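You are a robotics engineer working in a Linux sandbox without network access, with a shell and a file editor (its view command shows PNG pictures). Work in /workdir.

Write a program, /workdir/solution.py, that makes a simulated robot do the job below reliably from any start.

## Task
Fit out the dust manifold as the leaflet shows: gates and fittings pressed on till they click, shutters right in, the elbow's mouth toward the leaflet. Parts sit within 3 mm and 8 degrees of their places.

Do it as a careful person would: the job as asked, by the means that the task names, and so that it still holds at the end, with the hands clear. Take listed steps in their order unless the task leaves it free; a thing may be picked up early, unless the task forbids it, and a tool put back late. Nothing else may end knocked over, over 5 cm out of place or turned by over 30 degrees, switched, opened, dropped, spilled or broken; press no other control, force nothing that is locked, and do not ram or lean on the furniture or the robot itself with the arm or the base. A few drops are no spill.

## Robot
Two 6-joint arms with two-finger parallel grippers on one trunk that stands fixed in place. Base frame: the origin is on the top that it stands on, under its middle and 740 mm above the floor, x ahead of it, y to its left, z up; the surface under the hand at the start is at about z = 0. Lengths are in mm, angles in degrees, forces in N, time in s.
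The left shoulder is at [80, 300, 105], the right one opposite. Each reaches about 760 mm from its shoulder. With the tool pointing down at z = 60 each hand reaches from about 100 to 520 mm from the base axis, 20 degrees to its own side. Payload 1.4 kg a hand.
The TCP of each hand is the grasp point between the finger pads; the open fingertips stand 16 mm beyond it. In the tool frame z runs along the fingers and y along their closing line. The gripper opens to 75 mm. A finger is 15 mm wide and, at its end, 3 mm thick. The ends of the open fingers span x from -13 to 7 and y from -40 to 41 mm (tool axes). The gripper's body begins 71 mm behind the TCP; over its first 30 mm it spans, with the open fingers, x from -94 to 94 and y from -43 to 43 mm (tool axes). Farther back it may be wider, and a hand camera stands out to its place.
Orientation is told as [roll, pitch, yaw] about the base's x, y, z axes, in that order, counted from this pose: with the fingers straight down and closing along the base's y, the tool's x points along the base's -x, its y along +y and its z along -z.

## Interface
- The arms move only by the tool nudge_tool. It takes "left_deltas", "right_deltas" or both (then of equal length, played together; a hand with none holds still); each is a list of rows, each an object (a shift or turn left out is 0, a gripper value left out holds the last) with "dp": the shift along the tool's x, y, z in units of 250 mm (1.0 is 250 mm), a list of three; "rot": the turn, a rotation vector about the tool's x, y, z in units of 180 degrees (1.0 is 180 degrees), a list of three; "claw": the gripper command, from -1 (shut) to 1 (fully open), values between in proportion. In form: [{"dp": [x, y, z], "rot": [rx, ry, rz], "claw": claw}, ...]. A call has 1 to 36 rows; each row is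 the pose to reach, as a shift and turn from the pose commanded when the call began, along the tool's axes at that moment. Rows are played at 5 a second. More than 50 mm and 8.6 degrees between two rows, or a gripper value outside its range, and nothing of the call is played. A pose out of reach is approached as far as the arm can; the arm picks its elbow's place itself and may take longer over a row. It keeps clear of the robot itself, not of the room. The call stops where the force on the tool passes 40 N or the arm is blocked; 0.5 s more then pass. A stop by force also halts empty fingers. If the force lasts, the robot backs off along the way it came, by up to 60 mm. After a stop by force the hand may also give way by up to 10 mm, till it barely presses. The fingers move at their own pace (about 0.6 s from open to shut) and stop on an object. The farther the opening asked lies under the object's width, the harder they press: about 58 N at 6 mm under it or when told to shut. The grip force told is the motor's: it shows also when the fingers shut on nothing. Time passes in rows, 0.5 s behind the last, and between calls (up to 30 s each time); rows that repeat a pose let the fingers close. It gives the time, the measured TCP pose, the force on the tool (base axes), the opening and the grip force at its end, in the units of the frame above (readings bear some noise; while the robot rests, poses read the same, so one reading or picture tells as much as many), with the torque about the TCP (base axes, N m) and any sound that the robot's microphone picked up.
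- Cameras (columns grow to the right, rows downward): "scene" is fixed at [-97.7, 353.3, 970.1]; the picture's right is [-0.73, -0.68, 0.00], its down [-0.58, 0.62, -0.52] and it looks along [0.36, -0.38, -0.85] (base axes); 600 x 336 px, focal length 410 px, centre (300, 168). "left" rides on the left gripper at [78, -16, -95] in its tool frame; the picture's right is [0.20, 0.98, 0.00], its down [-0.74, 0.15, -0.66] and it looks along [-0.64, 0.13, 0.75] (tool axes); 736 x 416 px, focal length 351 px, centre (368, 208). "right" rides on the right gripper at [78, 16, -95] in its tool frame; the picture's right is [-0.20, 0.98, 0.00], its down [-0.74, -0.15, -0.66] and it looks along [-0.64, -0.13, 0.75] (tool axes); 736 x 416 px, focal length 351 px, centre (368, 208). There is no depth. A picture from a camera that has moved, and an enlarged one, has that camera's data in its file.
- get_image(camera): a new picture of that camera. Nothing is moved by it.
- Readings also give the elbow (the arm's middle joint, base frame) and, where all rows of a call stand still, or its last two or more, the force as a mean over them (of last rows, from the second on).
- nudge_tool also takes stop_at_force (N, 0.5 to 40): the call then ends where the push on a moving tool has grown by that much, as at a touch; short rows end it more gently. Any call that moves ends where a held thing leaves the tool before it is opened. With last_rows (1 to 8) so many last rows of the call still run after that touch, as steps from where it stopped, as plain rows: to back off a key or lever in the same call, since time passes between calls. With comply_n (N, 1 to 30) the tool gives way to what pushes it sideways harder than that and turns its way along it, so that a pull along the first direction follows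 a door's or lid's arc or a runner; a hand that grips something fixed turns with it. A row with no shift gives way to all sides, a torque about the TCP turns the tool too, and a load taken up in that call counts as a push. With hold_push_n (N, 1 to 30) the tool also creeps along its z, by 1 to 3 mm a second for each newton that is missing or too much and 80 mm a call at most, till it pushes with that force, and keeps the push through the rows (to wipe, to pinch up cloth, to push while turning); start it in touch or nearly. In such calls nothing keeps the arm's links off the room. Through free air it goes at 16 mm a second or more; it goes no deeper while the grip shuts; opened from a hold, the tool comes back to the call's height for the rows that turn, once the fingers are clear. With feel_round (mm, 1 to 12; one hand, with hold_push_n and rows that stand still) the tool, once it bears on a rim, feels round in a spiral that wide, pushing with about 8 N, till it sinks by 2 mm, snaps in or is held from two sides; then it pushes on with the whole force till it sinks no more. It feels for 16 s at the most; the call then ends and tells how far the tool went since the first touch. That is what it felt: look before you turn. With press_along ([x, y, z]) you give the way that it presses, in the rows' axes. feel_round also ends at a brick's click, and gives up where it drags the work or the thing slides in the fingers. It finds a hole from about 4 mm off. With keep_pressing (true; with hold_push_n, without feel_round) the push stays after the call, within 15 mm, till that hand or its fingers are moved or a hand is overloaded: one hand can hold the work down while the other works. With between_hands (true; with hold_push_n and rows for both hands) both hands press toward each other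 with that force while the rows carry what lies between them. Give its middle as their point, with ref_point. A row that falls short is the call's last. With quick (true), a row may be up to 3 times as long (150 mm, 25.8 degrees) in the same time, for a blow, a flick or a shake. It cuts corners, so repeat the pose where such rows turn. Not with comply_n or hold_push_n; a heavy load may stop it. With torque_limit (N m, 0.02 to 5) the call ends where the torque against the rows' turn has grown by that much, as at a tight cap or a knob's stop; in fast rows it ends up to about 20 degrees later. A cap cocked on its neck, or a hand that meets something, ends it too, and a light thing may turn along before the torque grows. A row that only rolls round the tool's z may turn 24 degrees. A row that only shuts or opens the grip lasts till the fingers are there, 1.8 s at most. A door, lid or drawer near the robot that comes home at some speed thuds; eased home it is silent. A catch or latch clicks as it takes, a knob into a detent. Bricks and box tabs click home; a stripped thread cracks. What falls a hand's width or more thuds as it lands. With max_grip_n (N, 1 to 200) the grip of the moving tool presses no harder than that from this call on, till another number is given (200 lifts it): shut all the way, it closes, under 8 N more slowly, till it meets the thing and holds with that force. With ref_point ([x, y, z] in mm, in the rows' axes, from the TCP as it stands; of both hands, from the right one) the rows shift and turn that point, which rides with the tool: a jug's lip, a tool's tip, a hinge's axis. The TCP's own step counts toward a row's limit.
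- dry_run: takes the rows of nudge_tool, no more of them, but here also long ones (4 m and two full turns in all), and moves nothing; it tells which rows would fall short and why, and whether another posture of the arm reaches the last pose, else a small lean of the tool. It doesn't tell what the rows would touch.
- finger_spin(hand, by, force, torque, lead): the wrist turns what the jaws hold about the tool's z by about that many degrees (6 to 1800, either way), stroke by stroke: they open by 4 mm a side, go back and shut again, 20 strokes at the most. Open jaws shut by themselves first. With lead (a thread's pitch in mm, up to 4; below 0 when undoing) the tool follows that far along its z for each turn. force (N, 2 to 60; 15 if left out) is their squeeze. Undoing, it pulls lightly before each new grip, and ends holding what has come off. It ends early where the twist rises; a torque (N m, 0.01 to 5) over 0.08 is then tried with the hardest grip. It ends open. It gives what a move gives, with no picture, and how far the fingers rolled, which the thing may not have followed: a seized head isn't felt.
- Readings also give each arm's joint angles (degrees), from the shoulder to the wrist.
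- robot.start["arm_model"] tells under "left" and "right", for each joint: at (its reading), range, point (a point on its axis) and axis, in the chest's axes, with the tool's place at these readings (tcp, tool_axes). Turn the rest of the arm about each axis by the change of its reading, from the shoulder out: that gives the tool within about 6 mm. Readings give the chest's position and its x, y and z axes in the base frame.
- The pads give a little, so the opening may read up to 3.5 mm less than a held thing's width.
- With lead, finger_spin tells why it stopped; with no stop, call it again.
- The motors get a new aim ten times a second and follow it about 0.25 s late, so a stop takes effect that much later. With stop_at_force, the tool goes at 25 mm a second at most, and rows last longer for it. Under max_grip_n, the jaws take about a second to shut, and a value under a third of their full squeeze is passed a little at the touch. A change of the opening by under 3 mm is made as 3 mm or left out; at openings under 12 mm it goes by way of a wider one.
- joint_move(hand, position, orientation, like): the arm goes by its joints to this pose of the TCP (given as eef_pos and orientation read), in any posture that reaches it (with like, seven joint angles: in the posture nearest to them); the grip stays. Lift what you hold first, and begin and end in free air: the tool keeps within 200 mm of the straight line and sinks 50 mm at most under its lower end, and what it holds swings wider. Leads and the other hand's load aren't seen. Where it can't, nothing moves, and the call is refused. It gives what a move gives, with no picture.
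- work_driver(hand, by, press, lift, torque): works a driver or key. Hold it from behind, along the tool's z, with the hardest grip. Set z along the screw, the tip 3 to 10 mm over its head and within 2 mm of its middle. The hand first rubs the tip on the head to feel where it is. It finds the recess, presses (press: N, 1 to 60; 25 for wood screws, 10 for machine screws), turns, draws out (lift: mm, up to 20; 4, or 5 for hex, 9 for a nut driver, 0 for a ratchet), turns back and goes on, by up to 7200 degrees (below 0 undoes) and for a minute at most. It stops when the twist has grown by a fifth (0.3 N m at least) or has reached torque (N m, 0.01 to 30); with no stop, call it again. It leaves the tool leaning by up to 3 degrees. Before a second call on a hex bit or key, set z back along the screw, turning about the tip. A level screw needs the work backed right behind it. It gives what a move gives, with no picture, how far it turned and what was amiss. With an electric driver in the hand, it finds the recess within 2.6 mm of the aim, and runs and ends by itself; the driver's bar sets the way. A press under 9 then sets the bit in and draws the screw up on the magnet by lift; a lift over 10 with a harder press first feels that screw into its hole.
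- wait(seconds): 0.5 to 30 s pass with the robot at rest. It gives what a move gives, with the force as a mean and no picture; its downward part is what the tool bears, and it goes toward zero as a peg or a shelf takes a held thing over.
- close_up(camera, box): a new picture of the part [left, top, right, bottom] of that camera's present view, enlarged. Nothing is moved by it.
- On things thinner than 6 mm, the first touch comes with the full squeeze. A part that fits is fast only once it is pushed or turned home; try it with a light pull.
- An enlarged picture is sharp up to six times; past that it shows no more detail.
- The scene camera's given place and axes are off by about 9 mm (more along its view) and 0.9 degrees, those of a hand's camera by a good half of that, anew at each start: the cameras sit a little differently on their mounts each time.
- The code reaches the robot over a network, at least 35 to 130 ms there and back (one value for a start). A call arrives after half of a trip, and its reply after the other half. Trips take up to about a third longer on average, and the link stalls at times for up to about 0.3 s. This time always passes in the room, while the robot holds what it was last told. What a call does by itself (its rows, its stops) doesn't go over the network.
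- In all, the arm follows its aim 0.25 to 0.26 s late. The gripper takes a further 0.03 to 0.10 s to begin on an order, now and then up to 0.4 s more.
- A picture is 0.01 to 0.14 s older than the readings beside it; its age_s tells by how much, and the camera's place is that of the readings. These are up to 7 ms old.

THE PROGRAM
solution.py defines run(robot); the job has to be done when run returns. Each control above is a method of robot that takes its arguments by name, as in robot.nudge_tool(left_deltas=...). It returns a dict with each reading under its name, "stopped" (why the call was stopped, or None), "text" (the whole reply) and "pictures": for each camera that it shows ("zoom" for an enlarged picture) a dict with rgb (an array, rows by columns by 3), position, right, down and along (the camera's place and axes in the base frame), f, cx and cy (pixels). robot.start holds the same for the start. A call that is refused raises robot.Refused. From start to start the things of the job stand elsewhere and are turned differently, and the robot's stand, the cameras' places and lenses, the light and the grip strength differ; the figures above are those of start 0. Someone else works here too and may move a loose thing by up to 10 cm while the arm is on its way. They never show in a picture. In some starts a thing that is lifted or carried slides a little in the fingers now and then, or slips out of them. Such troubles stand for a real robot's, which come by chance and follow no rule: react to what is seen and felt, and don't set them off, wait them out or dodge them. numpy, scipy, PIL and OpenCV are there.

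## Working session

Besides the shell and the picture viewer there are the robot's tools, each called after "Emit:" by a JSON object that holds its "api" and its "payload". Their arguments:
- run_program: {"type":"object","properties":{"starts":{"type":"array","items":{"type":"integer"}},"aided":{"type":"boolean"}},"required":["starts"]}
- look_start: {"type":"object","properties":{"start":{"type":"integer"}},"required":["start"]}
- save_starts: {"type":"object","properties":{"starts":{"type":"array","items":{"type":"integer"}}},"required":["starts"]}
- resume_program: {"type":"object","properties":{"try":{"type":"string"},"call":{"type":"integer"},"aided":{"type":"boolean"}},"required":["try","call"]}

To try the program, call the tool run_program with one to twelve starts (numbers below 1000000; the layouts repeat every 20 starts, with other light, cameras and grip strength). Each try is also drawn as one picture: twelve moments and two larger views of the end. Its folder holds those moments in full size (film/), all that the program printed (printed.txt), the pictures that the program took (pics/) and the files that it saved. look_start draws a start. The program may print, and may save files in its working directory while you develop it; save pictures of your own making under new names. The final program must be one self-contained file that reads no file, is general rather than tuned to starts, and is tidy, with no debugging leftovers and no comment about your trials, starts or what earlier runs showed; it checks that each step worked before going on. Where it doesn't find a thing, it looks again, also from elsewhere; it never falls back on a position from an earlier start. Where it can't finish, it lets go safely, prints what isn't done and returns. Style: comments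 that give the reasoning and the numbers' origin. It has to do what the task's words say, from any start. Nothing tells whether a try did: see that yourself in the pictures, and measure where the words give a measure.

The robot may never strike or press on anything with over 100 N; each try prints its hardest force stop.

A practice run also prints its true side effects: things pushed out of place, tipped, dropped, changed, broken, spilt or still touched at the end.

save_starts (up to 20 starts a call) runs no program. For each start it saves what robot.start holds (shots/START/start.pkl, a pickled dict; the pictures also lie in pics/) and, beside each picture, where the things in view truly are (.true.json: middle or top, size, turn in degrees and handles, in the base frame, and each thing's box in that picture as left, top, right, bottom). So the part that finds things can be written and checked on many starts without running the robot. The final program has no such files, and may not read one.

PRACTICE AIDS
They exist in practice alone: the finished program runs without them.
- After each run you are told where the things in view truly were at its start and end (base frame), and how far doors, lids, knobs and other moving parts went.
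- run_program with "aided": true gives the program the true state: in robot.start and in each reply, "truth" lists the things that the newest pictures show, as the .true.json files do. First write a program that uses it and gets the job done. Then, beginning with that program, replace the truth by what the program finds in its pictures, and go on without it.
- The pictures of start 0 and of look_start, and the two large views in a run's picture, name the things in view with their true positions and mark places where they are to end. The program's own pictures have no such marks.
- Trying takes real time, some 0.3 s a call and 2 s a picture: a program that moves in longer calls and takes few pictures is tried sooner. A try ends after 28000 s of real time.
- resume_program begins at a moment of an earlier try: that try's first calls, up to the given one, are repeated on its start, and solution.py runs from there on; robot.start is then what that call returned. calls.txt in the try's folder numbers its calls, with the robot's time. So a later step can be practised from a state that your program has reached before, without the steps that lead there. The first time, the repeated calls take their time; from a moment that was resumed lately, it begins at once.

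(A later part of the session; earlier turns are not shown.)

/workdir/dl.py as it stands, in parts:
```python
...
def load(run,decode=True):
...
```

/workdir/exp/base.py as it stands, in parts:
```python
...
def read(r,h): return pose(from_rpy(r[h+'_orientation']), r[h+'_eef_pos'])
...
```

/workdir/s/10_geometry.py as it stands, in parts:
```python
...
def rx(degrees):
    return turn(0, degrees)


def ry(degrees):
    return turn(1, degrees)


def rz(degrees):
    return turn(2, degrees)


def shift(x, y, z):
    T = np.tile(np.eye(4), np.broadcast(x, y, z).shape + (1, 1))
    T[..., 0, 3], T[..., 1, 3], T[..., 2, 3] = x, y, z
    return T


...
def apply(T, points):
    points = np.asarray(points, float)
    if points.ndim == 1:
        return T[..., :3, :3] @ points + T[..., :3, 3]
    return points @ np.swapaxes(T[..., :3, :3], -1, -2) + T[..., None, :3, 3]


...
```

```bash
cd /workdir; cat s/40_vision.py s/30_gripper.py; cat tmp/t64.py; cat dl.py; cat res.py
```

```text
# ---------------------------------------------------------------------------------------------
# Fitting a mesh to the edges in a picture.

class View:
    """A picture, with the pose of its camera. Blind are the pixels that the gripper covers."""

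    def __init__(self, picture, pose):
        self.f, self.centre = picture['f'], np.array([picture['cx'], picture['cy']]) - 0.5
        self.pose = pose
        self.image = cv2.GaussianBlur(picture['rgb'].astype(np.float32), (0, 0), 0.8)
        self.size = np.array(self.image.shape[1::-1])
        self.blind = np.zeros(self.image.shape[:2], np.uint8)

    def pixels(self, c):
        return c[..., :2] / np.maximum(c[..., 2:], 1e-3) * self.f + self.centre

    def project(self, points):
        return self.pixels(apply(inv(self.pose), points))

    def lookup(self, layer, uv):
        i = np.clip(uv + 0.5, 0, self.size - 1).astype(int)
        return layer[i[..., 1], i[..., 0]]

    def shows(self, uv):
        return np.all((uv > 3) & (uv < self.size - 4), axis=-1) & (self.lookup(self.blind, uv) == 0)

    def on_level(self, uv, z):
        """Where the rays through these pixels meet the level plane at height z."""
        rays = np.c_[(uv - self.centre) / self.f, np.ones(len(uv))] @ self.pose[:3, :3].T
        return self.pose[:3, 3] + rays * ((z - self.pose[2, 3]) / np.minimum(rays[:, 2:], -1e-3))

    def blank(self, skins, pose):
        for corners, faces in skins:
            for triangle in np.round(self.project(apply(pose, corners))).astype(np.int32)[faces]:
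                cv2.fillConvexPoly(self.blind, triangle, 1)
        width = 2 * int(round(self.f / 130)) + 1         # about 1 mm at the fingertips
        self.blind = cv2.dilate(self.blind, cv2.getStructuringElement(cv2.MORPH_ELLIPSE, (width, width)))


class Edges:
    """The pieces of a mesh's edges that a view shows; others are (mesh, pose) that may hide them.

    With anywhere, pieces behind the gripper or outside the picture are kept too.
    """

    def __init__(self, view, mesh, pose, others=(), most=500, anywhere=False):
        self.view = view
        M = inv(view.pose) @ pose
        sight = unit(inv(M)[:3, 3] - mesh.at)
        one, other = dot(sight, mesh.one_side), dot(sight, mesh.other_side)
        c = apply(M, mesh.at)
        wanted = ((one * other < 0) | (mesh.crease & (one > 0))) & (np.abs(dot(sight, mesh.along)) < 0.93)
        i = np.flatnonzero(wanted & (c[:, 2] > 20) & (anywhere | view.shows(view.pixels(c))))
        thinning = max(1.0, len(i) / most)
        i = i[np.linspace(0, len(i) - 1, min(len(i), most)).astype(int)]
        own = mesh.facing(M)
        hiding = np.concatenate([own] + [m.facing(inv(view.pose) @ P) for m, P in others])
        i = i[~covered(c[i, :2] / c[i, 2:], c[i, 2] - 0.7, hiding)]
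        self.at, self.along, c = mesh.at[i], mesh.along[i], c[i]
        # On the outline the thing lies on one side of the edge only; there the normal is made to point outward.
        normal = self.place(pose)[1]
        sides = [covered((c[:, :2] + s * normal) / c[:, 2:], np.full(len(i), 1e6), own) for s in (0.8, -0.8)]
        self.outline = sides[0] != sides[1]
        self.along[sides[0] & self.outline] *= -1
        self.worth = np.where(self.outline, 1, 0.6) * thinning

    def place(self, pose):
        """Each piece's pixel, its normal in the picture, and the pixels per mm there."""
        M = inv(self.view.pose) @ pose
        c = apply(M, self.at)
        uv = self.view.pixels(c)
        t = unit(self.view.pixels(c + 0.1 * self.along @ M[:3, :3].T) - uv)
        return uv, np.c_[t[:, 1], -t[:, 0]], self.view.f / c[:, 2]

    def match(self, pose, spread, darker=False):
        """For each piece the offset (pixels) and the weight (0 to 1) of the best edge within about spread mm."""
        uv, normal, scale = self.place(pose)
        spread = np.maximum(spread * scale, 0.5)
        steps = np.arange(-np.ceil(3 * spread.max()) - 2, np.ceil(3 * spread.max()) + 2.1)
        side = np.c_[-normal[:, 1], normal[:, 0]] * max(1.0, 0.6 * scale.mean())
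        profile = 0
        for s in (-1, 0, 1):
            p = ((uv + s * side)[:, None] + steps[:, None] * normal[:, None]).astype(np.float32)
            profile = profile + cv2.remap(self.view.image, p, None, cv2.INTER_LINEAR, borderMode=cv2.BORDER_REPLICATE) / 3
        slope = profile[:, 2:] - profile[:, :-2]
        steep = norm(slope)
        a, b, c = steep[:, :-2], steep[:, 1:-1], steep[:, 2:]
        peak = (b > a) & (b >= c) & ((slope[:, 1:-1].sum(2) > 0) | (not darker))
        where = steps[2:-2] + np.where(peak, 0.5 * (a - c) / np.minimum(a - 2 * b + c, -1e-6), 0)
        # Contrast is taken against the brightness, so that shade matters little; under 3 % it is grain.
        contrast = b / (profile[:, 2:-2].mean(2) + 40)
        weight = (peak & (contrast > 0.03)) * contrast / (contrast + 0.12) * np.exp(-0.5 * (where / spread[:, None]) ** 2)
        best = np.arange(len(uv)), weight.argmax(1)
        return where[best], weight[best], spread

    def rates(self, pose, pivot):
        """Pixels along each normal per mm of shift and per degree of turn about the pivot."""
        _, normal, scale = self.place(pose)
        points = apply(pose, self.at)
        c = apply(inv(self.view.pose), points)
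        g = (np.c_[normal, -dot(normal, c[:, :2]) / c[:, 2]] * scale[:, None]) @ self.view.pose[:3, :3].T
        return np.c_[g, np.radians(np.cross(points - pivot, g))]


class Fit:
    """A mesh's pose, drawn from a guess onto the picture's edges.

    doubt is how far the guess may be off along and about the base's axes. The edges are sought
    within each of the spreads in turn, from coarse to fine, at first mainly along the outline.
    """

    def __init__(self, view, mesh, guess, doubt, spreads, others=(), start=None, most=500):
        self.view, self.pose = view, guess if start is None else start
        self.count = self.score = self.outline = self.quality = self.support = 0
        prior = np.diag(np.asarray(doubt, float) ** -2)
        for spread in spreads:
            self.edges = edges = Edges(view, mesh, self.pose, others, most)
            if len(edges.at) < 12:
                return
            for _ in range(3):
                offset, weight, width = edges.match(self.pose, spread)
                if spread > 0.9:
                    weight = weight * np.where(edges.outline, 1, 0.35)
                pivot = apply(self.pose, mesh.middle)
                J = edges.rates(self.pose, pivot)
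                # Neighbouring pieces share their errors, so each counts as a third of a measurement.
                weighted = J.T * (weight / width ** 2 / 3)
                self.firmness = weighted @ J
                step = np.linalg.solve(self.firmness + prior, weighted @ offset + prior @ between(self.pose, guess, mesh.middle))
                self.pose = twist(step, pivot) @ self.pose
        weight = edges.match(self.pose, 0.4)[1]
        self.count, self.score = len(weight), weight.mean()
        self.outline = weight[edges.outline].sum() / (edges.outline.sum() + 3)
        self.quality = (self.score + self.outline) / 2
        # Poses that show unlike numbers of edges are compared by the sum of what they have beyond chance.
        self.support = (weight - 0.15) @ edges.worth


def best_fit(view, mesh, guess, doubt, spreads, others=(), starts=(None,), hops=4):
    """The best of several fits. Rims and chamfers lie side by side, and a single fit may settle on the wrong one."""
    fit = max((Fit(view, mesh, guess, doubt, spreads, others, start) for start in starts), key=lambda f: f.score)
    random = np.random.default_rng(0)
    for _ in range(hops if fit.count else 0):
        # Each hop moves the edges by about 1.5 mm, most of all in ways that the picture leaves loose.
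        pivot = apply(fit.pose, mesh.middle)
        J = fit.edges.rates(fit.pose, pivot) / fit.edges.place(fit.pose)[2][:, None]
        looseness = np.linalg.inv(J.T @ J / len(J) * 6 / 1.5 ** 2 + np.diag(np.asarray(doubt, float) ** -2))
        start = twist(np.linalg.cholesky(looseness) @ random.normal(size=6), pivot) @ fit.pose
        fit = max(fit, Fit(view, mesh, guess, doubt, (1.1, 0.8, 0.55, 0.4), others, start), key=lambda f: f.score)
    return fit


class Strokes:
    """A view's edges, in 16 layers by their direction and thickened by so many pixels, for trying many poses at once."""

    def __init__(self, view, pixels):
        gx, gy = (cv2.Sobel(view.image, -1, *order) / 4 for order in ((1, 0), (0, 1)))
        xx, xy, yy = (cv2.GaussianBlur(dot(a, b), (0, 0), 1.0) for a, b in ((gx, gx), (gx, gy), (gy, gy)))
        angle, steep = np.arctan2(2 * xy, xx - yy) / 2, np.sqrt(dot(gx, gx) + dot(gy, gy))
        u, v = np.meshgrid(*(np.arange(size, dtype=np.float32) for size in view.size))
        beside = [cv2.remap(steep, u + s * np.cos(angle), v + s * np.sin(angle), cv2.INTER_LINEAR) for s in (1, -1)]
        contrast = steep / (view.image.mean(2) + 40)
        weight = ((steep >= np.maximum(*beside)) & (contrast > 0.03)) * contrast / (contrast + 0.08)
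        disc = cv2.getStructuringElement(cv2.MORPH_ELLIPSE, (2 * int(round(pixels)) + 1,) * 2)
        self.layers = np.array([cv2.dilate(weight * (np.cos(2 * angle - k * np.pi / 8) > 0.88), disc) for k in range(16)])

    def best_shift(self, edges, pose, shifts):
        """(votes, pose) for the shift that lays most of these edges on strokes of their direction."""
        view, layer = edges.view, np.round(heading(edges.place(pose)[1]) * 16 / 180).astype(int) % 16
        uv = view.project(apply(pose, edges.at) + shifts[:, None])
        i = np.clip(uv + 0.5, 0, view.size - 1).astype(int)
        votes = ((self.layers[layer, i[..., 1], i[..., 0]] - 0.2) * view.shows(uv)) @ edges.worth
        return votes.max(), shift(*shifts[votes.argmax()]) @ pose


FINE = (2.4, 1.6, 1.1, 0.8, 0.55, 0.4)          # spreads (mm) for a fit whose guess is good
POOR = 0.33                                     # the quality of a fit that has missed its thing stays under 0.3


def lattice(*axes):
    return np.stack(np.meshgrid(*axes), axis=-1).reshape(-1, 3).astype(float)


def close_fit(view, mesh, guess, doubt, others, shifts, turns=(np.eye(4),)):
    """The fit from a good guess, unless a scan of these turns and shifts of the guess finds a clearly better one."""
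    fit = best_fit(view, mesh, guess, doubt, FINE, others)
    strokes = Strokes(view, 0.7 * view.f / norm(apply(guess, mesh.middle) - view.pose[:3, 3]))
    peaks = [strokes.best_shift(Edges(view, mesh, T @ guess, others, 300, anywhere=True), T @ guess, shifts) for T in turns]
    rivals = [Fit(view, mesh, pose, doubt, FINE[2:], others) for _, pose in sorted(peaks, key=lambda peak: -peak[0])[:5]]
    rival = max(rivals, key=lambda f: f.support)
    return rival if rival.support > 1.15 * fit.support + 3 else fit


# ---------------------------------------------------------------------------------------------
# The gripper in the tool's frame, as measured in its own and in the other hand's camera. The
# right gripper is the mirror image of the left.

FINGER_BACK = np.array([(-63, -94), (-60, -94), (-52, -74.3), (-40, -54.7), (-25, -39.3), (-10, -24.6),
                        (5, -14.0), (16, -3.7)])        # (z, x) along the edge that is far from the camera


def finger_rings(side, opening, near):
    """Cross sections of the finger that is nearer to the camera, or of the other one."""
    base = [(-63, 24.2), (-54.5, 23.6)] if near else [(-60.5, 21.8), (-47.9, 20.8)]
    outer = np.array(base + [(-12.1, 7.1), (16, 2.7)])
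    rings = []
    for z in sorted(set(outer[:, 0]) | set(FINGER_BACK[2:, 0])):
        x0, x1 = np.interp(z, *FINGER_BACK.T), np.interp(z, [-60, 16], [9.3, 7])
        y0, y1 = np.interp(z, [-52, -10], [3.7, 0]), np.interp(z, *outer.T)
        y2 = min(y1, y0 + np.interp(z, [-60, -50, 16], [21, 9, 2]))
        ring = np.array([(x0, y0, z), (x1, y0, z), (x1, y1, z), (x0, y2, z)]) + (0, opening / 2, 0)
        rings.append((ring * (1, -1, 1))[::-1] if near == (side > 0) else ring)
    return rings


def finger_skins(side, opening):
    return [loft(finger_rings(side, opening, near), caps=True) for near in (True, False)]


def gripper_skins(side, opening):
    """All of the gripper that its camera can see: the fingers, the far finger's rack and the palm."""
    rack = sorted((side * (opening / 2 - 37), side * (opening / 2 + 26)))
    return finger_skins(side, opening) + [block(-94, 11, *rack, -72, -60), block(-90, 4, -46, 46, -100, -68)]


def gripper_balls(side, opening):
    """Points on the fingers' faces, and balls that fill the palm, the motors and the camera on its stalk."""
    balls = []
    for z in (16, 11, 5, -3, -12, -25, -40, -52, -62):
        x0 = np.interp(z, *FINGER_BACK.T)
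        faces = np.interp(z, [-52, -10], [3.7, 0]), np.interp(z, [-54, -12, 16], [24, 7.1, 2.7])
        balls += [(x, s * (y + opening / 2), z, 0) for x in np.linspace(x0, 7.5, int(2 - x0 / 11))
                  for y in faces for s in (1, -1)]
    balls += [(x, y, -74, 12) for x in (-80, -55, -30, -5) for y in (-32, 0, 32)]
    balls += [(-44, 0, z, 33) for z in (-100, -135, -170)] + [(-82, 0, -100, 20)]
    balls += [(86, -18 * side, -105, 18)] + [(x, -x / 5 * side, x / 8 - 118, 10) for x in (0, 20, 40, 60)]
    return np.array(balls, float)


def arm_balls(side, q):
    """Balls that fill the arm from the middle of its upper link to the wrist's motor."""
    _, upper, fore, wrist = links(side, q)[:4]
    return np.concatenate([
        carried(upper, np.array([(0, 0, z, 45.0) for z in (110, 160, 210, 264)])),
        carried(fore, np.array([(x, 0, 60, 42.0) for x in (20, 75, 130, 185, 245)])),
        carried(wrist, np.array([(0, 0, -40, 36.0), (62, 0, -74, 42.0), (55, 0, -30, 30.0)]))], axis=-2)


def arm_solids(side, q):
    """Solids round an arm: its foot and upper link, as wide as dry_run keeps the hand off them, and the rest."""
    _, upper, fore, wrist, _, _, tool = links(side, q)
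    near = placed(shift(60, 300 * side, 0), [drum(50, 0, 140), box(-35, 40, -110, 110, 0, 66)])
    near += placed(upper, [drum(48, -45, 300)])
    far = placed(fore, [box(-35, 280, -45, 45, -35, 100)]) + placed(wrist, [box(-40, 105, -45, 45, -115, 35)])
    return near, far + placed(tool, [box(-100, 20, -62, 62, -205, 16), box(20, 105, -40, 40, -125, -85)])


exec(open('/workdir/dl.py').read())
import re
rows=[]
for d in sorted(glob.glob('runs/01[89]_start*')):
    run=os.path.basename(d);L=load(run,False);T={e[0]:e[3]['truth'] for e in L if 'truth' in e[3]}
    txt=open(d+'/debug.txt').read()
    for b in txt.split('== ')[1:]:
        if 'shutter' not in b.split('\n')[0]: continue
        for m in re.finditer(r'\[(\d+)\] host[^\n]*\n +part from seat \[([^\]]*)\]\n +entered \[([^\]]*)\] F \[([^\]]*)\]',b):
            n=int(m[1]);a,e,F=(np.array(m[i].split(),float) for i in (2,3,4))
            sh=[t for t in T[n] if 'shutter' in t['name'] and t['centre'][2]>70];g=[t for t in T[n] if 'blast' in t['name'] and t['centre'][2]>70]
            if not sh or not g: continue
            s=min(sh,key=lambda t:t['centre'][0]);gg=min(g,key=lambda t:abs(t['centre'][1]-s['centre'][1]))
            rows.append((e[0]>-48.5,run[2:],n,b.split()[2],b.split()[4],a.round(1),np.subtract(s['centre'],gg['centre'])-(-12,0,6),s.get('yaw'),s.get('tilt'),e.round(1),F[0]))
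for r in sorted(rows,key=lambda r:r[0]):
    if not r[0] : print(*r[1:])
ok=[r for r in rows if r[0]];print(len(ok),len(rows));A=np.array([np.r_[r[5],r[6],r[9],r[10]] for r in ok]);print(np.percentile(A,[0,10,50,90,100],axis=0).round(1))
# development: load the library and helpers
import glob,pickle,time,os,sys,json
for f in sorted(glob.glob('/workdir/s/*.py')): exec(compile(open(f).read(),f,'exec'))
np.set_printoptions(precision=2,suppress=True,linewidth=170)
def load(run,decode=True):
    f=(glob.glob(f'/workdir/runs/{run}/log.pkl') or sorted(glob.glob(f'/workdir/runs/{run}*/log.pkl')))[0];out=[]
    with open(f,'rb') as h:
        while True:
            try: e=pickle.load(h)
            except EOFError: break
            if decode:
              for p in e[3].get('pictures',{}).values(): p['rgb']=cv2.imdecode(np.frombuffer(p['rgb'],np.uint8),1)
            out.append(e)
    return out
def draw(view,items,k=1,flip=True):
    im=cv2.resize(np.clip(view.image,0,255).astype(np.uint8),None,fx=k,fy=k,interpolation=cv2.INTER_CUBIC)
    for n,it in enumerate(items):
        m,P=it[:2];col=it[2] if len(it)>2 else (255,0,255)
        e=Edges(view,m,P,[(a[0],a[1]) for j,a in enumerate(items) if j!=n] if len(items)<4 else (),most=3000)
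        for u in (e.place(P)[0]+.5)*k-.5 if len(e.at) else []: cv2.circle(im,tuple(np.round(u*16).astype(int).tolist()),10,col,-1,cv2.LINE_AA,4)
    return np.ascontiguousarray(im[::-1,::-1]) if flip else im
def label(im,text): return cv2.putText(np.ascontiguousarray(im),text,(4,14),0,.45,(255,0,255),1,cv2.LINE_AA)
def save(ims,path='/workdir/tmp/m.png',cols=2,w=None):
    if w: ims=[cv2.resize(i,(w,int(i.shape[0]*w/i.shape[1])),interpolation=cv2.INTER_AREA) for i in ims]
    H=max(i.shape[0] for i in ims);W=max(i.shape[1] for i in ims);R=-(-len(ims)//cols);M=np.zeros((H*R,W*min(cols,len(ims)),3),np.uint8)
    for k,i in enumerate(ims): M[k//cols*H:k//cols*H+i.shape[0],k%cols*W:k%cols*W+i.shape[1]]=i
    cv2.imwrite(path,M[:,:,::-1])
def euler(T): return np.r_[T[:3,3],Rotation.from_matrix(T[:3,:3]).as_euler('xyz',degrees=True)]
def views(run):
    """the logged looks: View with .n,.arm,.info,.truth; .final = pose by the last calibration"""
    L=load(run);out=[];cal=([e[2] for e in L if e[1]=='note:calib'] or [None])[-1];phase='cal'
    for n,name,kw,r in L:
        if 'pictures' in r and name in('get_image','close_up'): pic=r['pictures'].get('zoom') or r['pictures'][kw['camera']];truth=r.get('truth')
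        if name=='note:search': phase='search'
        if name=='note:look':
            v=View(pic,kw['camera']);side=1 if kw['arm']=='left' else -1;v.blank(gripper_skins(side,kw['opening']),kw['tool'])
            v.n,v.arm,v.info,v.truth,v.side,v.phase,v.rgb=n,kw['arm'],kw,truth,side,phase,pic['rgb'];v.manifold=cal and cal['manifold'];out.append(v)
    return out
def calviews(run):
    """views with the pose given by the run's last calibration"""
    L=load(run,False);cal=[e[2] for e in L if e[1]=='note:calib'][-1];V=views(run);things={}
    for e in L:
        for t in e[3].get('truth',[]): things[(t['name'],tuple(t['centre']))]=t
    for v in V:
        k=int(v.side<0);x=cal['values'][9*k:9*k+9]
        v.pose=tool_pose(v.side,v.info['bare']+x[:6])@twist(np.r_[0,0,0,x[6:]],np.zeros(3))@cal['mounts'][k];v.things=list(things.values())
    return V
def kind_of(name):
    for key,k,c in (('shutter','shutter','steel'),('gate','gate',name.split()[0]),('elbow','elbow','black'),('reducer','reducer','grey'),('cuff','cuff','orange'),('blanking','cap','white')):
        if key in name: return k,c
    return None,None
def silhouette(v,mesh,P):
    m=np.zeros(v.blind.shape,np.uint8)
    for tri in np.round(v.pixels(mesh.facing(inv(v.pose)@P))*8).astype(np.int32): cv2.fillConvexPoly(m,tri,1,8,3)
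    return m
class FakeArm(Arm):
    def __init__(s,side): s.side=side;s.name='left' if side>0 else 'right';s.offset=np.zeros(6);s.part=s.grip=s.mount=None;s.opening=2.;s.bare=home(s)
def all_parts(K): return sum(make_stages(K),[])
def fake_scout(run,K):
    L=load(run,False);cal=[e[2] for e in L if e[1]=='note:calib'][-1];V=calviews(run)
    arms=[FakeArm(1),FakeArm(-1)]
    for k,a in enumerate(arms): a.mount=cal['mounts'][k];a.offset=cal['values'][9*k:9*k+6];a.lens=View(dict(f=V[0].f,cx=368,cy=208,rgb=np.zeros((416,736,3),np.uint8)),np.eye(4))
    S=Planner(arms,all_parts(K));S.calibration.values=cal['values'];S.calibration.sightings=[(0,)]*5+[(1,)]*5
    class F: pass
    fits=[]
    for v in V:
        if v.phase=='cal': f=F();f.view=v;f.pose=v.manifold;fits.append(f)
    S.leaflet=placed(find_leaflet(fits[:10]),LEAFLET)
    return S,V
def pose_arms(S,v):
    a=S.arms[int(v.side<0)];a.bare=v.info['bare'];a.opening=v.info['opening'];o=S.other(a);o.bare=home(o)-o.offset;return a
def restore(run,label=None,K=None):
    st=[e[2]['state'] for e in load(run,False) if e[1]=='note:checkpoint' and (label is None or e[2]['label']==label)][-1]
    K=K or make_kinds();arms=[FakeArm(1),FakeArm(-1)];S=Worker(arms,all_parts(K))
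    for a,s in zip(arms,st['arms']):
        vars(a).update(s);a.part=None if s['held'] is None else S.parts[s['held']];a.lens=View(dict(f=s['f'],cx=368,cy=208,rgb=np.zeros((416,736,3),np.uint8)),np.eye(4))
    for p,s in zip(S.parts,st['parts']):
        vars(p).update(s)
        vars(p).pop("port",None)
        if p.move: m=Move.__new__(Move);vars(m).update(p.move,part=p,arm=arms[p.move['arm']]);p.move=m
    S.calibration.values,S.calibration.mounts,S.calibration.sightings,S.leaflet=st['values'],st['mounts'],st['sightings'],st['leaflet'];S.random.bit_generator.state=st['random']
    return S
def dbg(*a): pass
def show(*a): pass
def restore_at(st,K):
    arms=[FakeArm(1),FakeArm(-1)];S=Worker(arms,all_parts(K))
    for a,s in zip(arms,st['arms']):
        vars(a).update(s);a.part=None if s['held'] is None else S.parts[s['held']];a.lens=View(dict(f=s['f'],cx=368,cy=208,rgb=np.zeros((416,736,3),np.uint8)),np.eye(4))
    for p,s in zip(S.parts,st['parts']):
        vars(p).update(s)
        if p.move: m=Move.__new__(Move);vars(m).update(p.move,part=p,arm=arms[p.move['arm']]);p.move=m
    S.calibration.values,S.calibration.mounts,S.calibration.sightings,S.leaflet=st['values'],st['mounts'],st['sightings'],st['leaflet'];S.random.bit_generator.state=st['random']
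    return S
def states(run): return [e[2]['state'] for e in load(run,False) if e[1]=='note:checkpoint']
# usage: res.py RUN [checkpoint call or -1] [moves] : writes d/blob.py, builds, prints the call to resume at
import sys;exec(open('/workdir/dl.py').read())
import base64,zlib
C=[e[2] for e in load(sys.argv[1],False) if e[1]=='note:checkpoint'];n=int(sys.argv[2]) if len(sys.argv)>2 else -1
c=[c for c in C if n<0 or c['state']['n']<=n][-1]
open('/workdir/d/blob.py','w').write(f"BLOB={base64.b64encode(zlib.compress(pickle.dumps(c['state'])))!r}\nMOVES={sys.argv[3] if len(sys.argv)>3 else 99}\n")
os.system('/workdir/build.sh dev blob '+(sys.argv[4] if len(sys.argv)>4 else 'go'));print('resume',sys.argv[1],'at',c['state']['n'],c['label'])
```

```bash
cd /workdir; export OMP_NUM_THREADS=1 OPENBLAS_NUM_THREADS=1; cat > tmp/t65.py <<'E'
exec(open('/workdir/dl.py').read())
import re
for d in sorted(glob.glob('runs/019_start*')):
    run=os.path.basename(d)
    txt=open(d+'/debug.txt').read()
    for b in txt.split('== ')[1:]:
        if 'shutter' not in b.split('\n')[0] or 'None' in b.split('\n')[0]: continue
        ent=[(np.array(m[1].split(),float),np.array(m[2].split(),float)) for m in re.finditer(r'entered \[([^\]]*)\] F \[([^\]]*)\]',b)]
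        pu=[(m[1],m[2],np.array(m[3].split(),float)) for m in re.finditer(r'pushed (\d+) ([\d.]+) \[([^\]]*)\]',b)]
        h=b.split('\n')[0].split()
        print(run[9:],h[2][0],h[4],'|',' '.join(f'({e[0]:.0f} {e[1]:.1f} {e[2]:.1f} p{e[4]:.0f})' for e,F in ent),'|',' '.join(f'{s}/{f}:{e[0]:.0f}' for s,f,e in pu), 'SETBACK' if 'SETBACK' in b else '')
E
python3 tmp/t65.py
```

```text
0 r 22 | (-43 0.1 -0.4 p-0) | 30/1.5:-28 15/1.5:-15 0/1.5:-0 
0 l 22 | (-54 -1.4 -1.2 p2) (-43 0.1 -0.5 p0) | 30/1.5:-31 15/1.5:-17 0/1.5:-5 0/3:-2 
0 r 12 | (-53 0.6 -1.0 p2) (-52 -0.5 -1.3 p1) (-44 -0.2 -0.9 p0) | 30/1.5:-30 15/1.5:-12 0/1.5:-0 
0 r 22 | (-41 -0.8 -0.6 p0) | 30/1.5:-26 15/1.5:-9 0/1.5:0 
10 l 22 | (-44 -0.4 -0.3 p0) | 30/1.5:-29 15/1.5:-13 0/1.5:-1 
10 r 37 | (-43 0.0 -0.6 p0) | 30/1.5:-29 15/1.5:-15 0/1.5:-0 
10 r 12 | (-43 -1.3 -0.8 p0) | 30/1.5:-27 15/1.5:-12 0/1.5:-1 SETBACK
11 l 22 | (-43 0.8 0.8 p0) | 30/1.5:-30 15/1.5:-17 0/1.5:-1 
11 l 22 | (-53 0.0 -1.1 p2) (-43 -0.4 -0.0 p0) | 30/1.5:-28 15/1.5:-14 0/1.5:-1 
11 l 22 | (-43 0.9 -0.3 p0) | 30/1.5:-27 15/1.5:-11 0/1.5:-1 
11 r 30 | (-43 -1.2 -0.8 p0) | 30/1.5:-29 15/1.5:-13 0/1.5:0 
12 r 22 | (-44 0.6 -0.5 p0) | 30/1.5:-29 15/1.5:-14 0/1.5:-1 
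12 r 22 | (-53 -0.2 -0.8 p2) (-54 -0.1 -0.6 p2) (-43 0.8 0.3 p-0) | 30/1.5:-28 15/1.5:-12 0/1.5:-3 
12 r 22 | (-42 0.4 -0.8 p0) | 30/1.5:-26 15/1.5:-12 0/1.5:-0 
12 l 30 | (-46 0.4 -0.7 p1) | 30/1.5:-28 15/1.5:-13 0/1.5:0 
13 r 22 | (-42 0.2 0.2 p-0) | 30/1.5:-28 15/1.5:-12 0/1.5:-1 
13 r 22 | (-43 -0.4 0.2 p-0) | 30/1.5:-29 15/1.5:-14 0/1.5:-2 
13 r 22 | (-43 0.4 -0.2 p0) | 30/1.5:-29 15/1.5:-12 0/1.5:-0 
13 r 30 | (-52 0.7 -1.4 p1) (-44 0.2 -0.5 p0) | 30/1.5:-29 15/1.5:-15 0/1.5:0 
14 r 22 | (-44 0.3 -0.4 p0) | 30/1.5:-27 15/1.5:-13 0/1.5:-1 
14 r 30 | (-42 0.3 -0.3 p-0) | 30/1.5:-32 15/1.5:-13 0/1.5:-1 
14 r 22 | (-53 -0.5 -1.7 p2) (-52 0.2 -1.6 p2) (-42 -0.5 -0.5 p0) | 30/1.5:-28 15/1.5:-14 0/1.5:-1 
14 r 30 | (-52 0.7 -1.6 p1) (-53 0.1 -1.1 p1) (-44 0.3 -1.0 p0) | 30/1.5:-44 30/3:-32 15/1.5:-12 0/1.5:-7 0/3:-1 
15 l 22 | (-58 1.3 -2.6 p2) (-56 -0.5 -1.1 p2) (-58 1.3 -2.5 p2) (-59 3.3 -3.2 p3) (-56 0.5 -1.2 p2) (-58 1.5 -1.6 p2) (-57 0.6 -1.6 p2) |  SETBACK
15 l 22 | (-53 0.6 -1.5 p2) (-55 0.8 -2.0 p2) (-55 -0.3 -1.4 p2) (-54 0.2 -1.0 p2) (-42 0.4 -0.5 p-0) | 30/1.5:-26 15/1.5:-12 0/1.5:-2 
15 l 30 | (-52 1.1 -1.7 p1) (-53 1.3 -1.7 p1) (-52 0.3 -1.3 p1) (-44 -0.3 -0.6 p0) | 30/1.5:-27 15/1.5:-14 0/1.5:-7 0/3:0 
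15 l 22 | (-54 0.8 -0.7 p2) (-41 0.2 -0.2 p0) | 30/1.5:-29 15/1.5:-11 0/1.5:-3 
15 r 22 | (-55 0.2 -2.6 p2) (-54 1.1 -1.8 p2) (-57 -3.8 -5.6 p3) (-55 -1.6 -1.6 p2) (-54 -0.5 -1.6 p2) (-53 0.1 -0.9 p2) |  SETBACK
15 r 30 |  |  SETBACK
15 r 37 | (-43 -0.2 -0.7 p-0) | 30/1.5:-30 15/1.5:-13 0/1.5:1 
16 r 22 | (-53 -0.4 -0.7 p2) |  SETBACK
16 r 30 | (-42 -0.1 -0.1 p0) | 30/1.5:-30 15/1.5:-12 0/1.5:-0 
16 r 22 | (-53 0.3 -1.1 p2) (-53 0.7 -0.6 p2) (-53 -0.0 -0.1 p2) (-53 -0.9 -0.2 p2) (-56 0.0 -2.2 p2) (-54 0.4 -0.9 p2) (-54 -0.3 -1.4 p2) |  SETBACK
16 r 30 | (-43 -0.1 -0.0 p0) | 30/1.5:-27 15/1.5:-13 0/1.5:0 
16 r 22 | (-53 -0.5 -0.1 p2) (-54 0.4 -0.6 p2) (-55 -0.7 -0.5 p2) (-54 -0.0 0.2 p2) (-43 -0.2 -0.1 p0) | 30/1.5:-30 15/1.5:-23 15/3:-12 0/1.5:-2 
16 r 22 | (-55 0.3 -2.3 p2) (-54 1.1 -0.3 p2) (-44 0.4 0.0 p0) | 30/1.5:-29 15/1.5:-13 0/1.5:-3 
17 r 22 | (-51 -0.0 -4.7 p2) (-51 -0.8 -5.2 p2) (-53 -1.6 -5.9 p2) (-54 -0.9 -7.2 p2) (-55 -0.6 -6.7 p2) (-53 -0.6 -0.0 p2) (-44 0.1 -0.4 p0) | 30/1.5:-28 15/1.5:-14 0/1.5:-2 
17 l 30 | (-45 0.2 -0.8 p0) | 30/1.5:-28 15/1.5:-15 0/1.5:0 
17 r 22 |  |  SETBACK
17 r 30 | (-43 -0.4 -0.5 p0) | 30/1.5:-27 15/1.5:-14 0/1.5:-0 
17 r 22 |  |  SETBACK
17 r 12 | (-45 0.1 -0.5 p0) | 30/1.5:-30 15/1.5:-14 0/1.5:-1 
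7 r 22 | (-43 0.5 -0.7 p0) | 30/1.5:-27 15/1.5:-14 0/1.5:-0 
7 r 22 | (-43 0.2 -0.6 p0) | 30/1.5:-28 15/1.5:-12 0/1.5:0 
7 l 22 | (-43 0.2 0.2 p0) | 30/1.5:-29 15/1.5:-12 0/1.5:-2 
7 r 30 | (-43 0.2 -0.6 p0) | 30/1.5:-30 15/1.5:-15 0/1.5:-0 
8 r 22 | (-52 0.2 -1.2 p1) (-44 0.2 -0.2 p0) | 30/1.5:-27 15/1.5:-14 0/1.5:-0 
8 r 22 | (-44 -0.6 -1.1 p1) | 30/1.5:-28 15/1.5:-17 0/1.5:1 
8 l 22 | (-43 0.4 -1.3 p0) | 30/1.5:-29 15/1.5:-14 0/1.5:0 
8 r 22 | (-44 0.4 -0.9 p0) | 30/1.5:-30 15/1.5:-14 0/1.5:-0 
9 r 22 | (-53 -0.9 -1.6 p2) (-42 -0.9 -0.7 p0) | 30/1.5:-28 15/1.5:-13 0/1.5:-1 
9 r 22 | (-43 -0.7 -0.5 p0) | 30/1.5:-29 15/1.5:-13 0/1.5:0 
9 l 30 | (-42 -0.1 -0.8 p0) | 30/1.5:-28 15/1.5:-14 0/1.5:0 
9 r 22 | (-43 -0.3 -0.3 p0) | 30/1.5:-29 15/1.5:-12 0/1.5:-0 
```

```bash
cd /workdir; export OMP_NUM_THREADS=1 OPENBLAS_NUM_THREADS=1; cat > tmp/t66.py <<'E'
exec(open('/workdir/dl.py').read())
import re
rows=[]
for d in sorted(glob.glob('runs/019_start*')):
    run=os.path.basename(d);L=load(run,False);T={e[0]:e[3]['truth'] for e in L if 'truth' in e[3]}
    txt=open(d+'/debug.txt').read()
    for b in txt.split('== ')[1:]:
        if 'shutter' not in b.split('\n')[0]: continue
        k=0
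        for m in re.finditer(r'\[(\d+)\] host[^\n]*\n +part from seat \[([^\]]*)\]\n +entered \[([^\]]*)\] F \[([^\]]*)\]',b):
            n=int(m[1]);a,e,F=(np.array(m[i].split(),float) for i in (2,3,4))
            P=shift(*a[:3])@rz(a[5])@ry(a[4])@rx(a[3]);tip=apply(P,(76,0,2))-(76,0,2)
            sh=[t for t in T[n] if 'shutter' in t['name'] and t['centre'][2]>70];g=[t for t in T[n] if 'blast' in t['name'] and t['centre'][2]>70]
            tr=np.full(5,np.nan)
            if sh and g:
                s=min(sh,key=lambda t:t['centre'][0]);gg=min(g,key=lambda t:abs(t['centre'][1]-s['centre'][1]))
                tr=np.r_[np.subtract(s['centre'],gg['centre'])-(-12,0,6),s.get('yaw',0),s.get('tilt',0)]
            rows.append((e[0]>-48.5,run[9:],n,k,np.r_[tip,a[3:]],tr,e,F));k+=1
for ok in (True,False):
    R=[r for r in rows if r[0]==ok];A=np.array([np.r_[r[4],r[5]] for r in R]);print(ok,len(R));print(np.nanpercentile(A,[5,25,50,75,95],axis=0).round(1))
print('first attempts',np.mean([r[0] for r in rows if r[3]==0]))
for lo,hi in ((-2,-.7),(-.7,-.3),(-.3,0),(0,.3),(.3,.7),(.7,2)):
    for j in (1,2):
        R=[r[0] for r in rows if lo<=r[4][j]<hi];print('yz'[j-1],lo,hi,len(R),np.mean(R).round(2) if R else '',end='   ')
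    print()
for r in rows:
    if r[1] in('start15','15','16'): print(int(r[0]),r[1],r[2],r[4].round(1),r[5],r[7])
print(T[n][0])
E
python3 tmp/t66.py
```

```text
True 47
[[-62.6  -0.9  -1.   -0.3  -0.4  -0.9 -63.   -1.    0.  -91.    0. ]
 [-62.1  -0.3  -0.2  -0.1  -0.1  -0.3 -62.    0.    0.  -90.    0. ]
 [-61.7   0.    0.3   0.    0.   -0.  -61.    0.    1.  -90.    1. ]
 [-61.1   0.4   0.6   0.2   0.2   0.2 -60.5   1.    1.  -90.    1. ]
 [-60.    1.1   1.1   0.5   1.1   0.4 -59.    1.7   2.  -89.    1. ]]
False 54
[[-62.9  -0.9  -1.3  -0.6  -0.3  -1.  -62.   -1.   -2.3 -91.    0. ]
 [-61.9  -0.4  -0.1  -0.2  -0.1  -0.2 -61.    0.    0.  -90.    0. ]
 [-61.4   0.    0.3  -0.    0.    0.1 -60.    0.    1.  -90.    1. ]
 [-60.7   0.5   0.6   0.1   0.2   0.3 -60.    1.    1.  -90.    1. ]
 [-59.7   0.9   0.8   0.4   0.7   1.2 -58.    1.    2.  -89.    4.3]]
first attempts 0.6274509803921569
y -2 -0.7 9 0.44   z -2 -0.7 12 0.42   
y -0.7 -0.3 21 0.29   z -0.7 -0.3 9 0.56   
y -0.3 0 16 0.56   z -0.3 0 15 0.53   
y 0 0.3 18 0.61   z 0 0.3 15 0.33   
y 0.3 0.7 23 0.43   z 0.3 0.7 35 0.43   
y 0.7 2 14 0.5   z 0.7 2 15 0.6   
0 15 268 [-60.4  -0.3   0.7  -0.2  -0.    0.3] [-58.   0.   1. -90.   1.] [-6.9 -0.9  2.3]
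0 15 277 [-60.5  -0.5   0.4   0.1   0.   -0.2] [-58.   0.   0. -91.   0.] [-7.3  1.2  2.1]
0 15 282 [-61.1   0.3   0.2   0.4  -0.1   0.2] [-58.   1.   0. -90.   1.] [-6.   1.4  2.4]
0 15 293 [-59.4  -0.4   0.1  -0.8  -0.3   0.8] [-57.   0.   0. -89.   1.] [-6.8  0.6  2. ]
0 15 300 [-61.    0.3   0.3  -0.1   0.1  -0.2] [-58.   1.   0. -90.   0.] [-6.2  1.   1.5]
0 15 307 [-59.9   0.5   0.3   0.2   0.1   0.3] [-57.   1.   0. -90.   0.] [-6.   0.1  1.4]
0 15 314 [-61.3   0.9  -0.1  -0.1   0.2   1.1] [-58.   1.   0. -89.   0.] [-6.   0.9  1.5]
0 15 361 [-62.1  -0.4   0.4  -0.2  -0.    0.2] [-62.  -1.   1. -90.   0.] [-5.4  1.7  0.9]
0 15 366 [-62.8  -0.    0.7   0.1  -0.1  -0.2] [-62.   0.   1. -90.   0.] [-5.5  1.1  1.9]
0 15 373 [-60.6  -0.7   0.6   0.2  -0.   -0.3] [-59.   0.   1. -90.   0.] [-6.2  0.9  2.7]
0 15 384 [-60.7   0.5  -0.5   0.   -0.2  -0.1] [-59.   1.   0. -90.   0.] [-5.2  1.2  1.4]
1 15 389 [-62.2  -0.1   0.3   0.2  -0.   -0. ] [-61.   0.   1. -90.   0.] [-1.   1.  -1.8]
0 15 416 [-61.7  -1.2  -0.1  -0.    0.1  -0.1] [-62.  -1.   1. -90.   0.] [-5.5  2.2  1.1]
0 15 421 [-60.6  -0.    0.2   0.1  -0.1   0.1] [-61.   0.   1. -90.   0.] [-5.4  1.5  2. ]
0 15 430 [-59.7  -0.   -0.7   0.   -0.    0.1] [-60.   0.   0. -90.   0.] [-4.4  1.1  1.1]
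1 15 439 [-59.    0.2   0.4  -0.2  -0.    0.1] [-60.   0.   1. -90.   1.] [-2.8 -0.2 -1.3]
0 15 471 [-61.3   0.4   0.6  -0.2   0.   -0. ] [-59.   0.   1. -90.   1.] [-3.4  2.4  1.1]
1 15 476 [-61.5  -0.8   0.2  -0.1  -0.3  -0.3] [-59.   0.   0. -90.   1.] [-1.7  1.8 -2.3]
0 15 534 [-60.4   1.2  -0.1   0.3   0.4  -0.3] [-60.   2.   1. -91.   1.] [-4.5 -0.7  0.2]
0 15 545 [-61.5  -0.7  -1.    0.1   0.4   0. ] [-61.   0.   0. -90.   0.] [-4.5 -1.3  0.6]
0 15 556 [-61.6  -1.3   0.7  -0.1  -0.1  -0.2] [-61.  -1.   1. -91.   1.] [-3.6 -0.6 -0.3]
0 15 563 [-61.2   0.2   0.4  -0.2  -0.    0. ] [-60.   1.   1. -91.   1.] [-4.6 -0.4  0.4]
0 15 568 [-61.4  -0.5  -0.4  -0.    0.6   0.1] [-60.   0.   0. -91.   0.] [-5.4 -1.4  0.7]
0 15 584 [-61.4   0.4   0.5   0.1   0.1  -0.2] [-60.   1.   1. -91.   1.] [-4.3 -1.8 -0.1]
1 15 641 [-62.4   1.1   1.1   0.3   0.   -0.1] [-63.   1.   2. -90.   0.] [-1.2 -1.4 -0.3]
0 16 278 [-62.9  -0.3   0.6  -0.1   0.2   0.8] [-62.  -2.   1. -89.   0.] [-4.8  1.7  2.1]
1 16 325 [-61.6  -0.5  -0.   -0.3  -0.2  -0.2] [-61.   0.   0. -90.   1.] [-1.8 -0.5 -0.7]
0 16 356 [-62.9  -1.    0.2  -0.2   0.1   0.1] [-62.  -1.   1. -90.   0.] [-4.3  0.4  0.5]
0 16 365 [-61.1   0.5   0.3   0.2  -0.3   0.2] [-60.   0.   0. -90.   1.] [-4.   0.8  0.6]
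0 16 370 [-62.1   0.1   0.9  -0.1  -0.    0.2] [-60.   0.   1. -90.   1.] [-4.8  0.2  1.5]
0 16 379 [-59.5  -0.4   0.5   0.1  -0.1   0.2] [-58.  -1.   1. -90.   1.] [-4.7  0.9  0.8]
0 16 384 [-61.7  -0.5  -0.   -0.1  -0.1   0. ] [-60.  -1.   0. -90.   1.] [-4.2  0.5  0.7]
0 16 393 [-61.    0.8  -0.    0.2  -0.1   0.1] [-60.   1.   0. -90.   1.] [-4.5 -0.1  1.7]
0 16 398 [-60.7  -0.2   0.5  -0.2  -0.1   0.2] [-60.   0.   1. -90.   1.] [-5.7  0.5  1.4]
1 16 437 [-62.3  -0.   -0.3   0.5   0.2  -0.5] [-62.   0.   0. -91.   0.] [-2.2 -0.4 -0.9]
0 16 494 [-63.    0.2   0.6  -0.8   0.1   1.3] [-62.  -1.   1. -88.   1.] [-5.1  0.8  0.5]
0 16 503 [-62.2  -0.9  -0.1  -0.2   0.5  -1. ] [-61.  -1.   0. -91.   0.] [-4.4  0.2  1.7]
0 16 510 [-61.9   0.2   0.5  -0.6   0.    1.1] [-60.  -1.   0. -89.   1.] [-3.9 -0.5  1.1]
0 16 515 [-61.8   0.6   0.4  -0.2  -0.3   1.3] [-60.   0.   0. -89.   1.] [-3.7  1.   1.2]
1 16 522 [-61.   -0.3   0.6   0.1  -0.4   0.2] [-59.   0.   0. -90.   1.] [-2.2  0.5 -1.3]
0 16 570 [-62.8   0.5  -0.7   0.   -0.1   0.3] [-62.   0.   0. -89.   0.] [-4.2 -0.5  0.6]
0 16 581 [-62.3  -0.5   0.8  -0.7  -0.2   1.3] [-60.  -2.   1. -89.   1.] [-4.7 -0.5 -0.4]
1 16 590 [-62.4   0.3   1.1  -0.2  -0.    0.8] [-59.  -1.   1. -89.   1.] [-2.2  0.4 -1.6]
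{'name': 'gate shutter', 'centre': [458.0, -235.0, 88.0], 'size': [46.0, 76.0, 20.0], 'yaw': -90.0, 'tilt': 0, 'foot_top_z': [78.0, 98.0]}
```

```bash
cd /workdir; export OMP_NUM_THREADS=1 OPENBLAS_NUM_THREADS=1; cat > tmp/t67.py <<'E'
exec(open('/workdir/dl.py').read())
L=load('019_start15',False)
for e in L:
    if 266<=e[0]<=284 and not e[1].startswith('note'):
        sh=[(t['centre'],t['yaw'],t['tilt'],t['foot_top_z']) for t in e[3].get('truth',[]) if 'shutter' in t['name'] and t['centre'][2]>70]
        print(e[0],e[1],len(e[2].get('left_deltas',[])),list(e[3].get('pictures',{})),sh,e[3].get('left_wrist_force'))
E
python3 tmp/t67.py
```

```text
266 nudge_tool 3 [] [([385.0, 189.0, 91.0], -90.0, 0, [81.0, 102.0])] [0.6, 0.2, 0.4]
267 nudge_tool 9 [] [([400.0, 185.0, 89.0], -90.0, 1, [78.0, 99.0])] [-1.8, 0.3, -1.1]
268 close_up 0 ['zoom'] [([400.0, 185.0, 89.0], -90.0, 1, [78.0, 99.0])] None
269 nudge_tool 3 [] [([388.0, 189.0, 88.0], -90.0, 0, [78.0, 99.0])] [2.3, 0.2, 0.7]
270 nudge_tool 16 [] [([404.0, 186.0, 88.0], -90.0, 2, [76.0, 99.0])] [-6.9, -0.9, 2.3]
271 nudge_tool 3 [] [([386.0, 192.0, 93.0], -90.0, 1, [83.0, 104.0])] [1.6, 0.1, 0.8]
272 nudge_tool 9 [] [([397.0, 186.0, 88.0], -90.0, 1, [78.0, 98.0])] [-1.5, 0.1, -1.3]
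273 nudge_tool 3 [] [([385.0, 191.0, 90.0], -90.0, 0, [79.0, 100.0])] [1.6, 0.0, 0.5]
274 nudge_tool 9 [] [([401.0, 186.0, 88.0], -89.0, 1, [78.0, 99.0])] [-1.2, 0.4, -2.2]
275 nudge_tool 3 [] [([386.0, 190.0, 90.0], -90.0, 1, [79.0, 100.0])] [1.4, -0.2, -0.2]
276 nudge_tool 9 [] [([400.0, 185.0, 88.0], -91.0, 0, [78.0, 99.0])] [-1.6, 0.9, -0.8]
277 close_up 0 ['zoom'] [([400.0, 185.0, 88.0], -91.0, 0, [78.0, 99.0])] None
278 nudge_tool 3 [] [([388.0, 192.0, 89.0], -90.0, 1, [78.0, 99.0])] [0.9, -0.2, -0.1]
279 nudge_tool 16 [] [([406.0, 185.0, 89.0], -89.0, 1, [77.0, 100.0])] [-7.3, 1.2, 2.1]
280 nudge_tool 3 [] [([387.0, 188.0, 90.0], -90.0, 1, [79.0, 101.0])] [1.4, 0.6, 0.7]
281 nudge_tool 9 [] [([400.0, 186.0, 88.0], -90.0, 1, [78.0, 98.0])] [-1.6, 0.5, -1.1]
282 close_up 0 ['zoom'] [([400.0, 186.0, 88.0], -90.0, 1, [78.0, 98.0])] None
283 nudge_tool 3 [] [([390.0, 190.0, 89.0], -90.0, 0, [79.0, 99.0])] [1.5, 0.3, 0.3]
284 nudge_tool 16 [] [([404.0, 186.0, 87.0], -89.0, 2, [76.0, 99.0])] [-6.0, 1.4, 2.4]
```

```bash
cd /workdir; export OMP_NUM_THREADS=1 OPENBLAS_NUM_THREADS=1; cat > tmp/t68.py <<'E'
exec(open('/workdir/dl.py').read())
for run,a,b in (('019_start15',268,316),('019_start16',356,400)):
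  L=load(run,False)
  for e in L:
    if a<=e[0]<=b and e[1]=='nudge_tool':
        k=[k for k in e[2] if 'deltas' in k][0]
        if len(e[2][k])<14: continue
        T=e[3].get('truth',[])
        sh=[t for t in T if 'shutter' in t['name'] and t['centre'][2]>70];g=[t for t in T if 'blast' in t['name'] and t['centre'][2]>70]
        s=min(sh,key=lambda t:t['centre'][0]);gg=min(g,key=lambda t:abs(t['centre'][1]-s['centre'][1]))
        print(e[0],s['centre'],s['yaw'],s['tilt'],s['foot_top_z'],gg['centre'],gg['yaw'],gg['tilt'],gg['foot_top_z'],gg['size'])
E
python3 tmp/t68.py; grep -n "checkpoint\|^==" runs/019_start15/debug.txt | head -24; cat ed.py
```

```text
270 [404.0, 186.0, 88.0] -90.0 2 [76.0, 99.0] [470.0, 185.0, 82.0] -90.0 0 [57.0, 106.0] [56.0, 60.0, 49.0]
279 [406.0, 185.0, 89.0] -89.0 1 [77.0, 100.0] [470.0, 185.0, 82.0] -90.0 0 [57.0, 106.0] [56.0, 60.0, 49.0]
284 [404.0, 186.0, 87.0] -89.0 2 [76.0, 99.0] [470.0, 185.0, 82.0] -90.0 0 [57.0, 106.0] [56.0, 60.0, 49.0]
295 [403.0, 188.0, 87.0] -89.0 2 [75.0, 99.0] [470.0, 185.0, 82.0] -90.0 0 [57.0, 106.0] [56.0, 60.0, 49.0]
302 [406.0, 186.0, 88.0] -90.0 1 [77.0, 99.0] [470.0, 185.0, 82.0] -90.0 0 [57.0, 106.0] [56.0, 60.0, 49.0]
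309 [404.0, 187.0, 88.0] -90.0 2 [77.0, 99.0] [470.0, 185.0, 82.0] -90.0 0 [57.0, 106.0] [56.0, 60.0, 49.0]
316 [405.0, 185.0, 88.0] -89.0 2 [77.0, 100.0] [470.0, 185.0, 82.0] -90.0 0 [57.0, 106.0] [56.0, 60.0, 49.0]
358 [406.0, -295.0, 89.0] -90.0 1 [78.0, 99.0] [470.0, -295.0, 82.0] -90.0 0 [57.0, 106.0] [56.0, 60.0, 49.0]
367 [406.0, -295.0, 89.0] -90.0 1 [78.0, 100.0] [470.0, -295.0, 82.0] -90.0 0 [57.0, 106.0] [56.0, 60.0, 49.0]
372 [407.0, -295.0, 89.0] -90.0 1 [78.0, 100.0] [470.0, -295.0, 82.0] -90.0 0 [57.0, 106.0] [56.0, 60.0, 49.0]
381 [406.0, -296.0, 89.0] -90.0 1 [78.0, 99.0] [470.0, -295.0, 82.0] -90.0 0 [57.0, 106.0] [56.0, 60.0, 49.0]
386 [404.0, -295.0, 88.0] -90.0 2 [76.0, 99.0] [470.0, -295.0, 82.0] -90.0 0 [57.0, 106.0] [56.0, 60.0, 49.0]
395 [406.0, -295.0, 89.0] -90.0 1 [78.0, 100.0] [470.0, -295.0, 82.0] -90.0 0 [57.0, 106.0] [56.0, 60.0, 49.0]
400 [405.0, -295.0, 88.0] -90.0 1 [77.0, 99.0] [470.0, -295.0, 82.0] -90.0 0 [57.0, 106.0] [56.0, 60.0, 49.0]
11:[47] checkpoint step
16:== red gate left lean 22 width 56 to red [463.94 192.75  57.2    0.     0.     1.08]
39:[113] checkpoint step
40:== green gate right lean 30 width 56 to green [467.34  12.78  57.2    0.     0.     1.08]
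58:[143] checkpoint step
59:== yellow gate left lean 30 width 56 to yellow [465.64 102.77  57.2    0.     0.     1.08]
79:[179] checkpoint step
80:== blue gate left lean 37 width 40 to None [ 327.67 -133.57    0.      0.      0.     14.48]
89:[202] checkpoint step
90:== blue gate right lean 22 width 56 to blue [469.04 -77.2   57.2    0.     0.     1.08]
115:[243] checkpoint step
116:== steel shutter left lean 22 width 25.6 to red [414.45 191.82  78.5    0.     0.     1.08]
173:[328] checkpoint step
174:== steel shutter left lean 22 width 25.6 to red [414.45 191.82  78.5    0.     0.     1.08]
224:[397] checkpoint step
225:== steel shutter left lean 30 width 25.6 to yellow [416.15 101.83  78.5    0.     0.     1.08]
262:[448] checkpoint step
263:== steel shutter left lean 22 width 25.6 to green [417.85  11.85  78.5    0.     0.     1.08]
287:[484] checkpoint step
288:== steel shutter left lean 45 width 12.0 to None [ 306.19 -125.87    0.      0.      0.     70.84]
298:[509] checkpoint step
299:== steel shutter right lean 22 width 25.6 to blue [419.55 -78.14  78.5    0.     0.     1.08]
358:[598] checkpoint step
359:== steel shutter right lean 30 width 25.6 to blue [419.55 -78.14  78.5    0.     0.     1.08]
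def sub(p,old,new,n=1):
    p='/workdir/'+p;s=open(p).read();assert s.count(old)>=1,(p,old);open(p,'w').write(s.replace(old,new) if n==0 else s.replace(old,new,n))
def cut(p,start,end,new):
    p='/workdir/'+p;s=open(p).read();a=s.index(start);b=s.index(end,a) if end else len(s);open(p,'w').write(s[:a]+new+s[b:])
```

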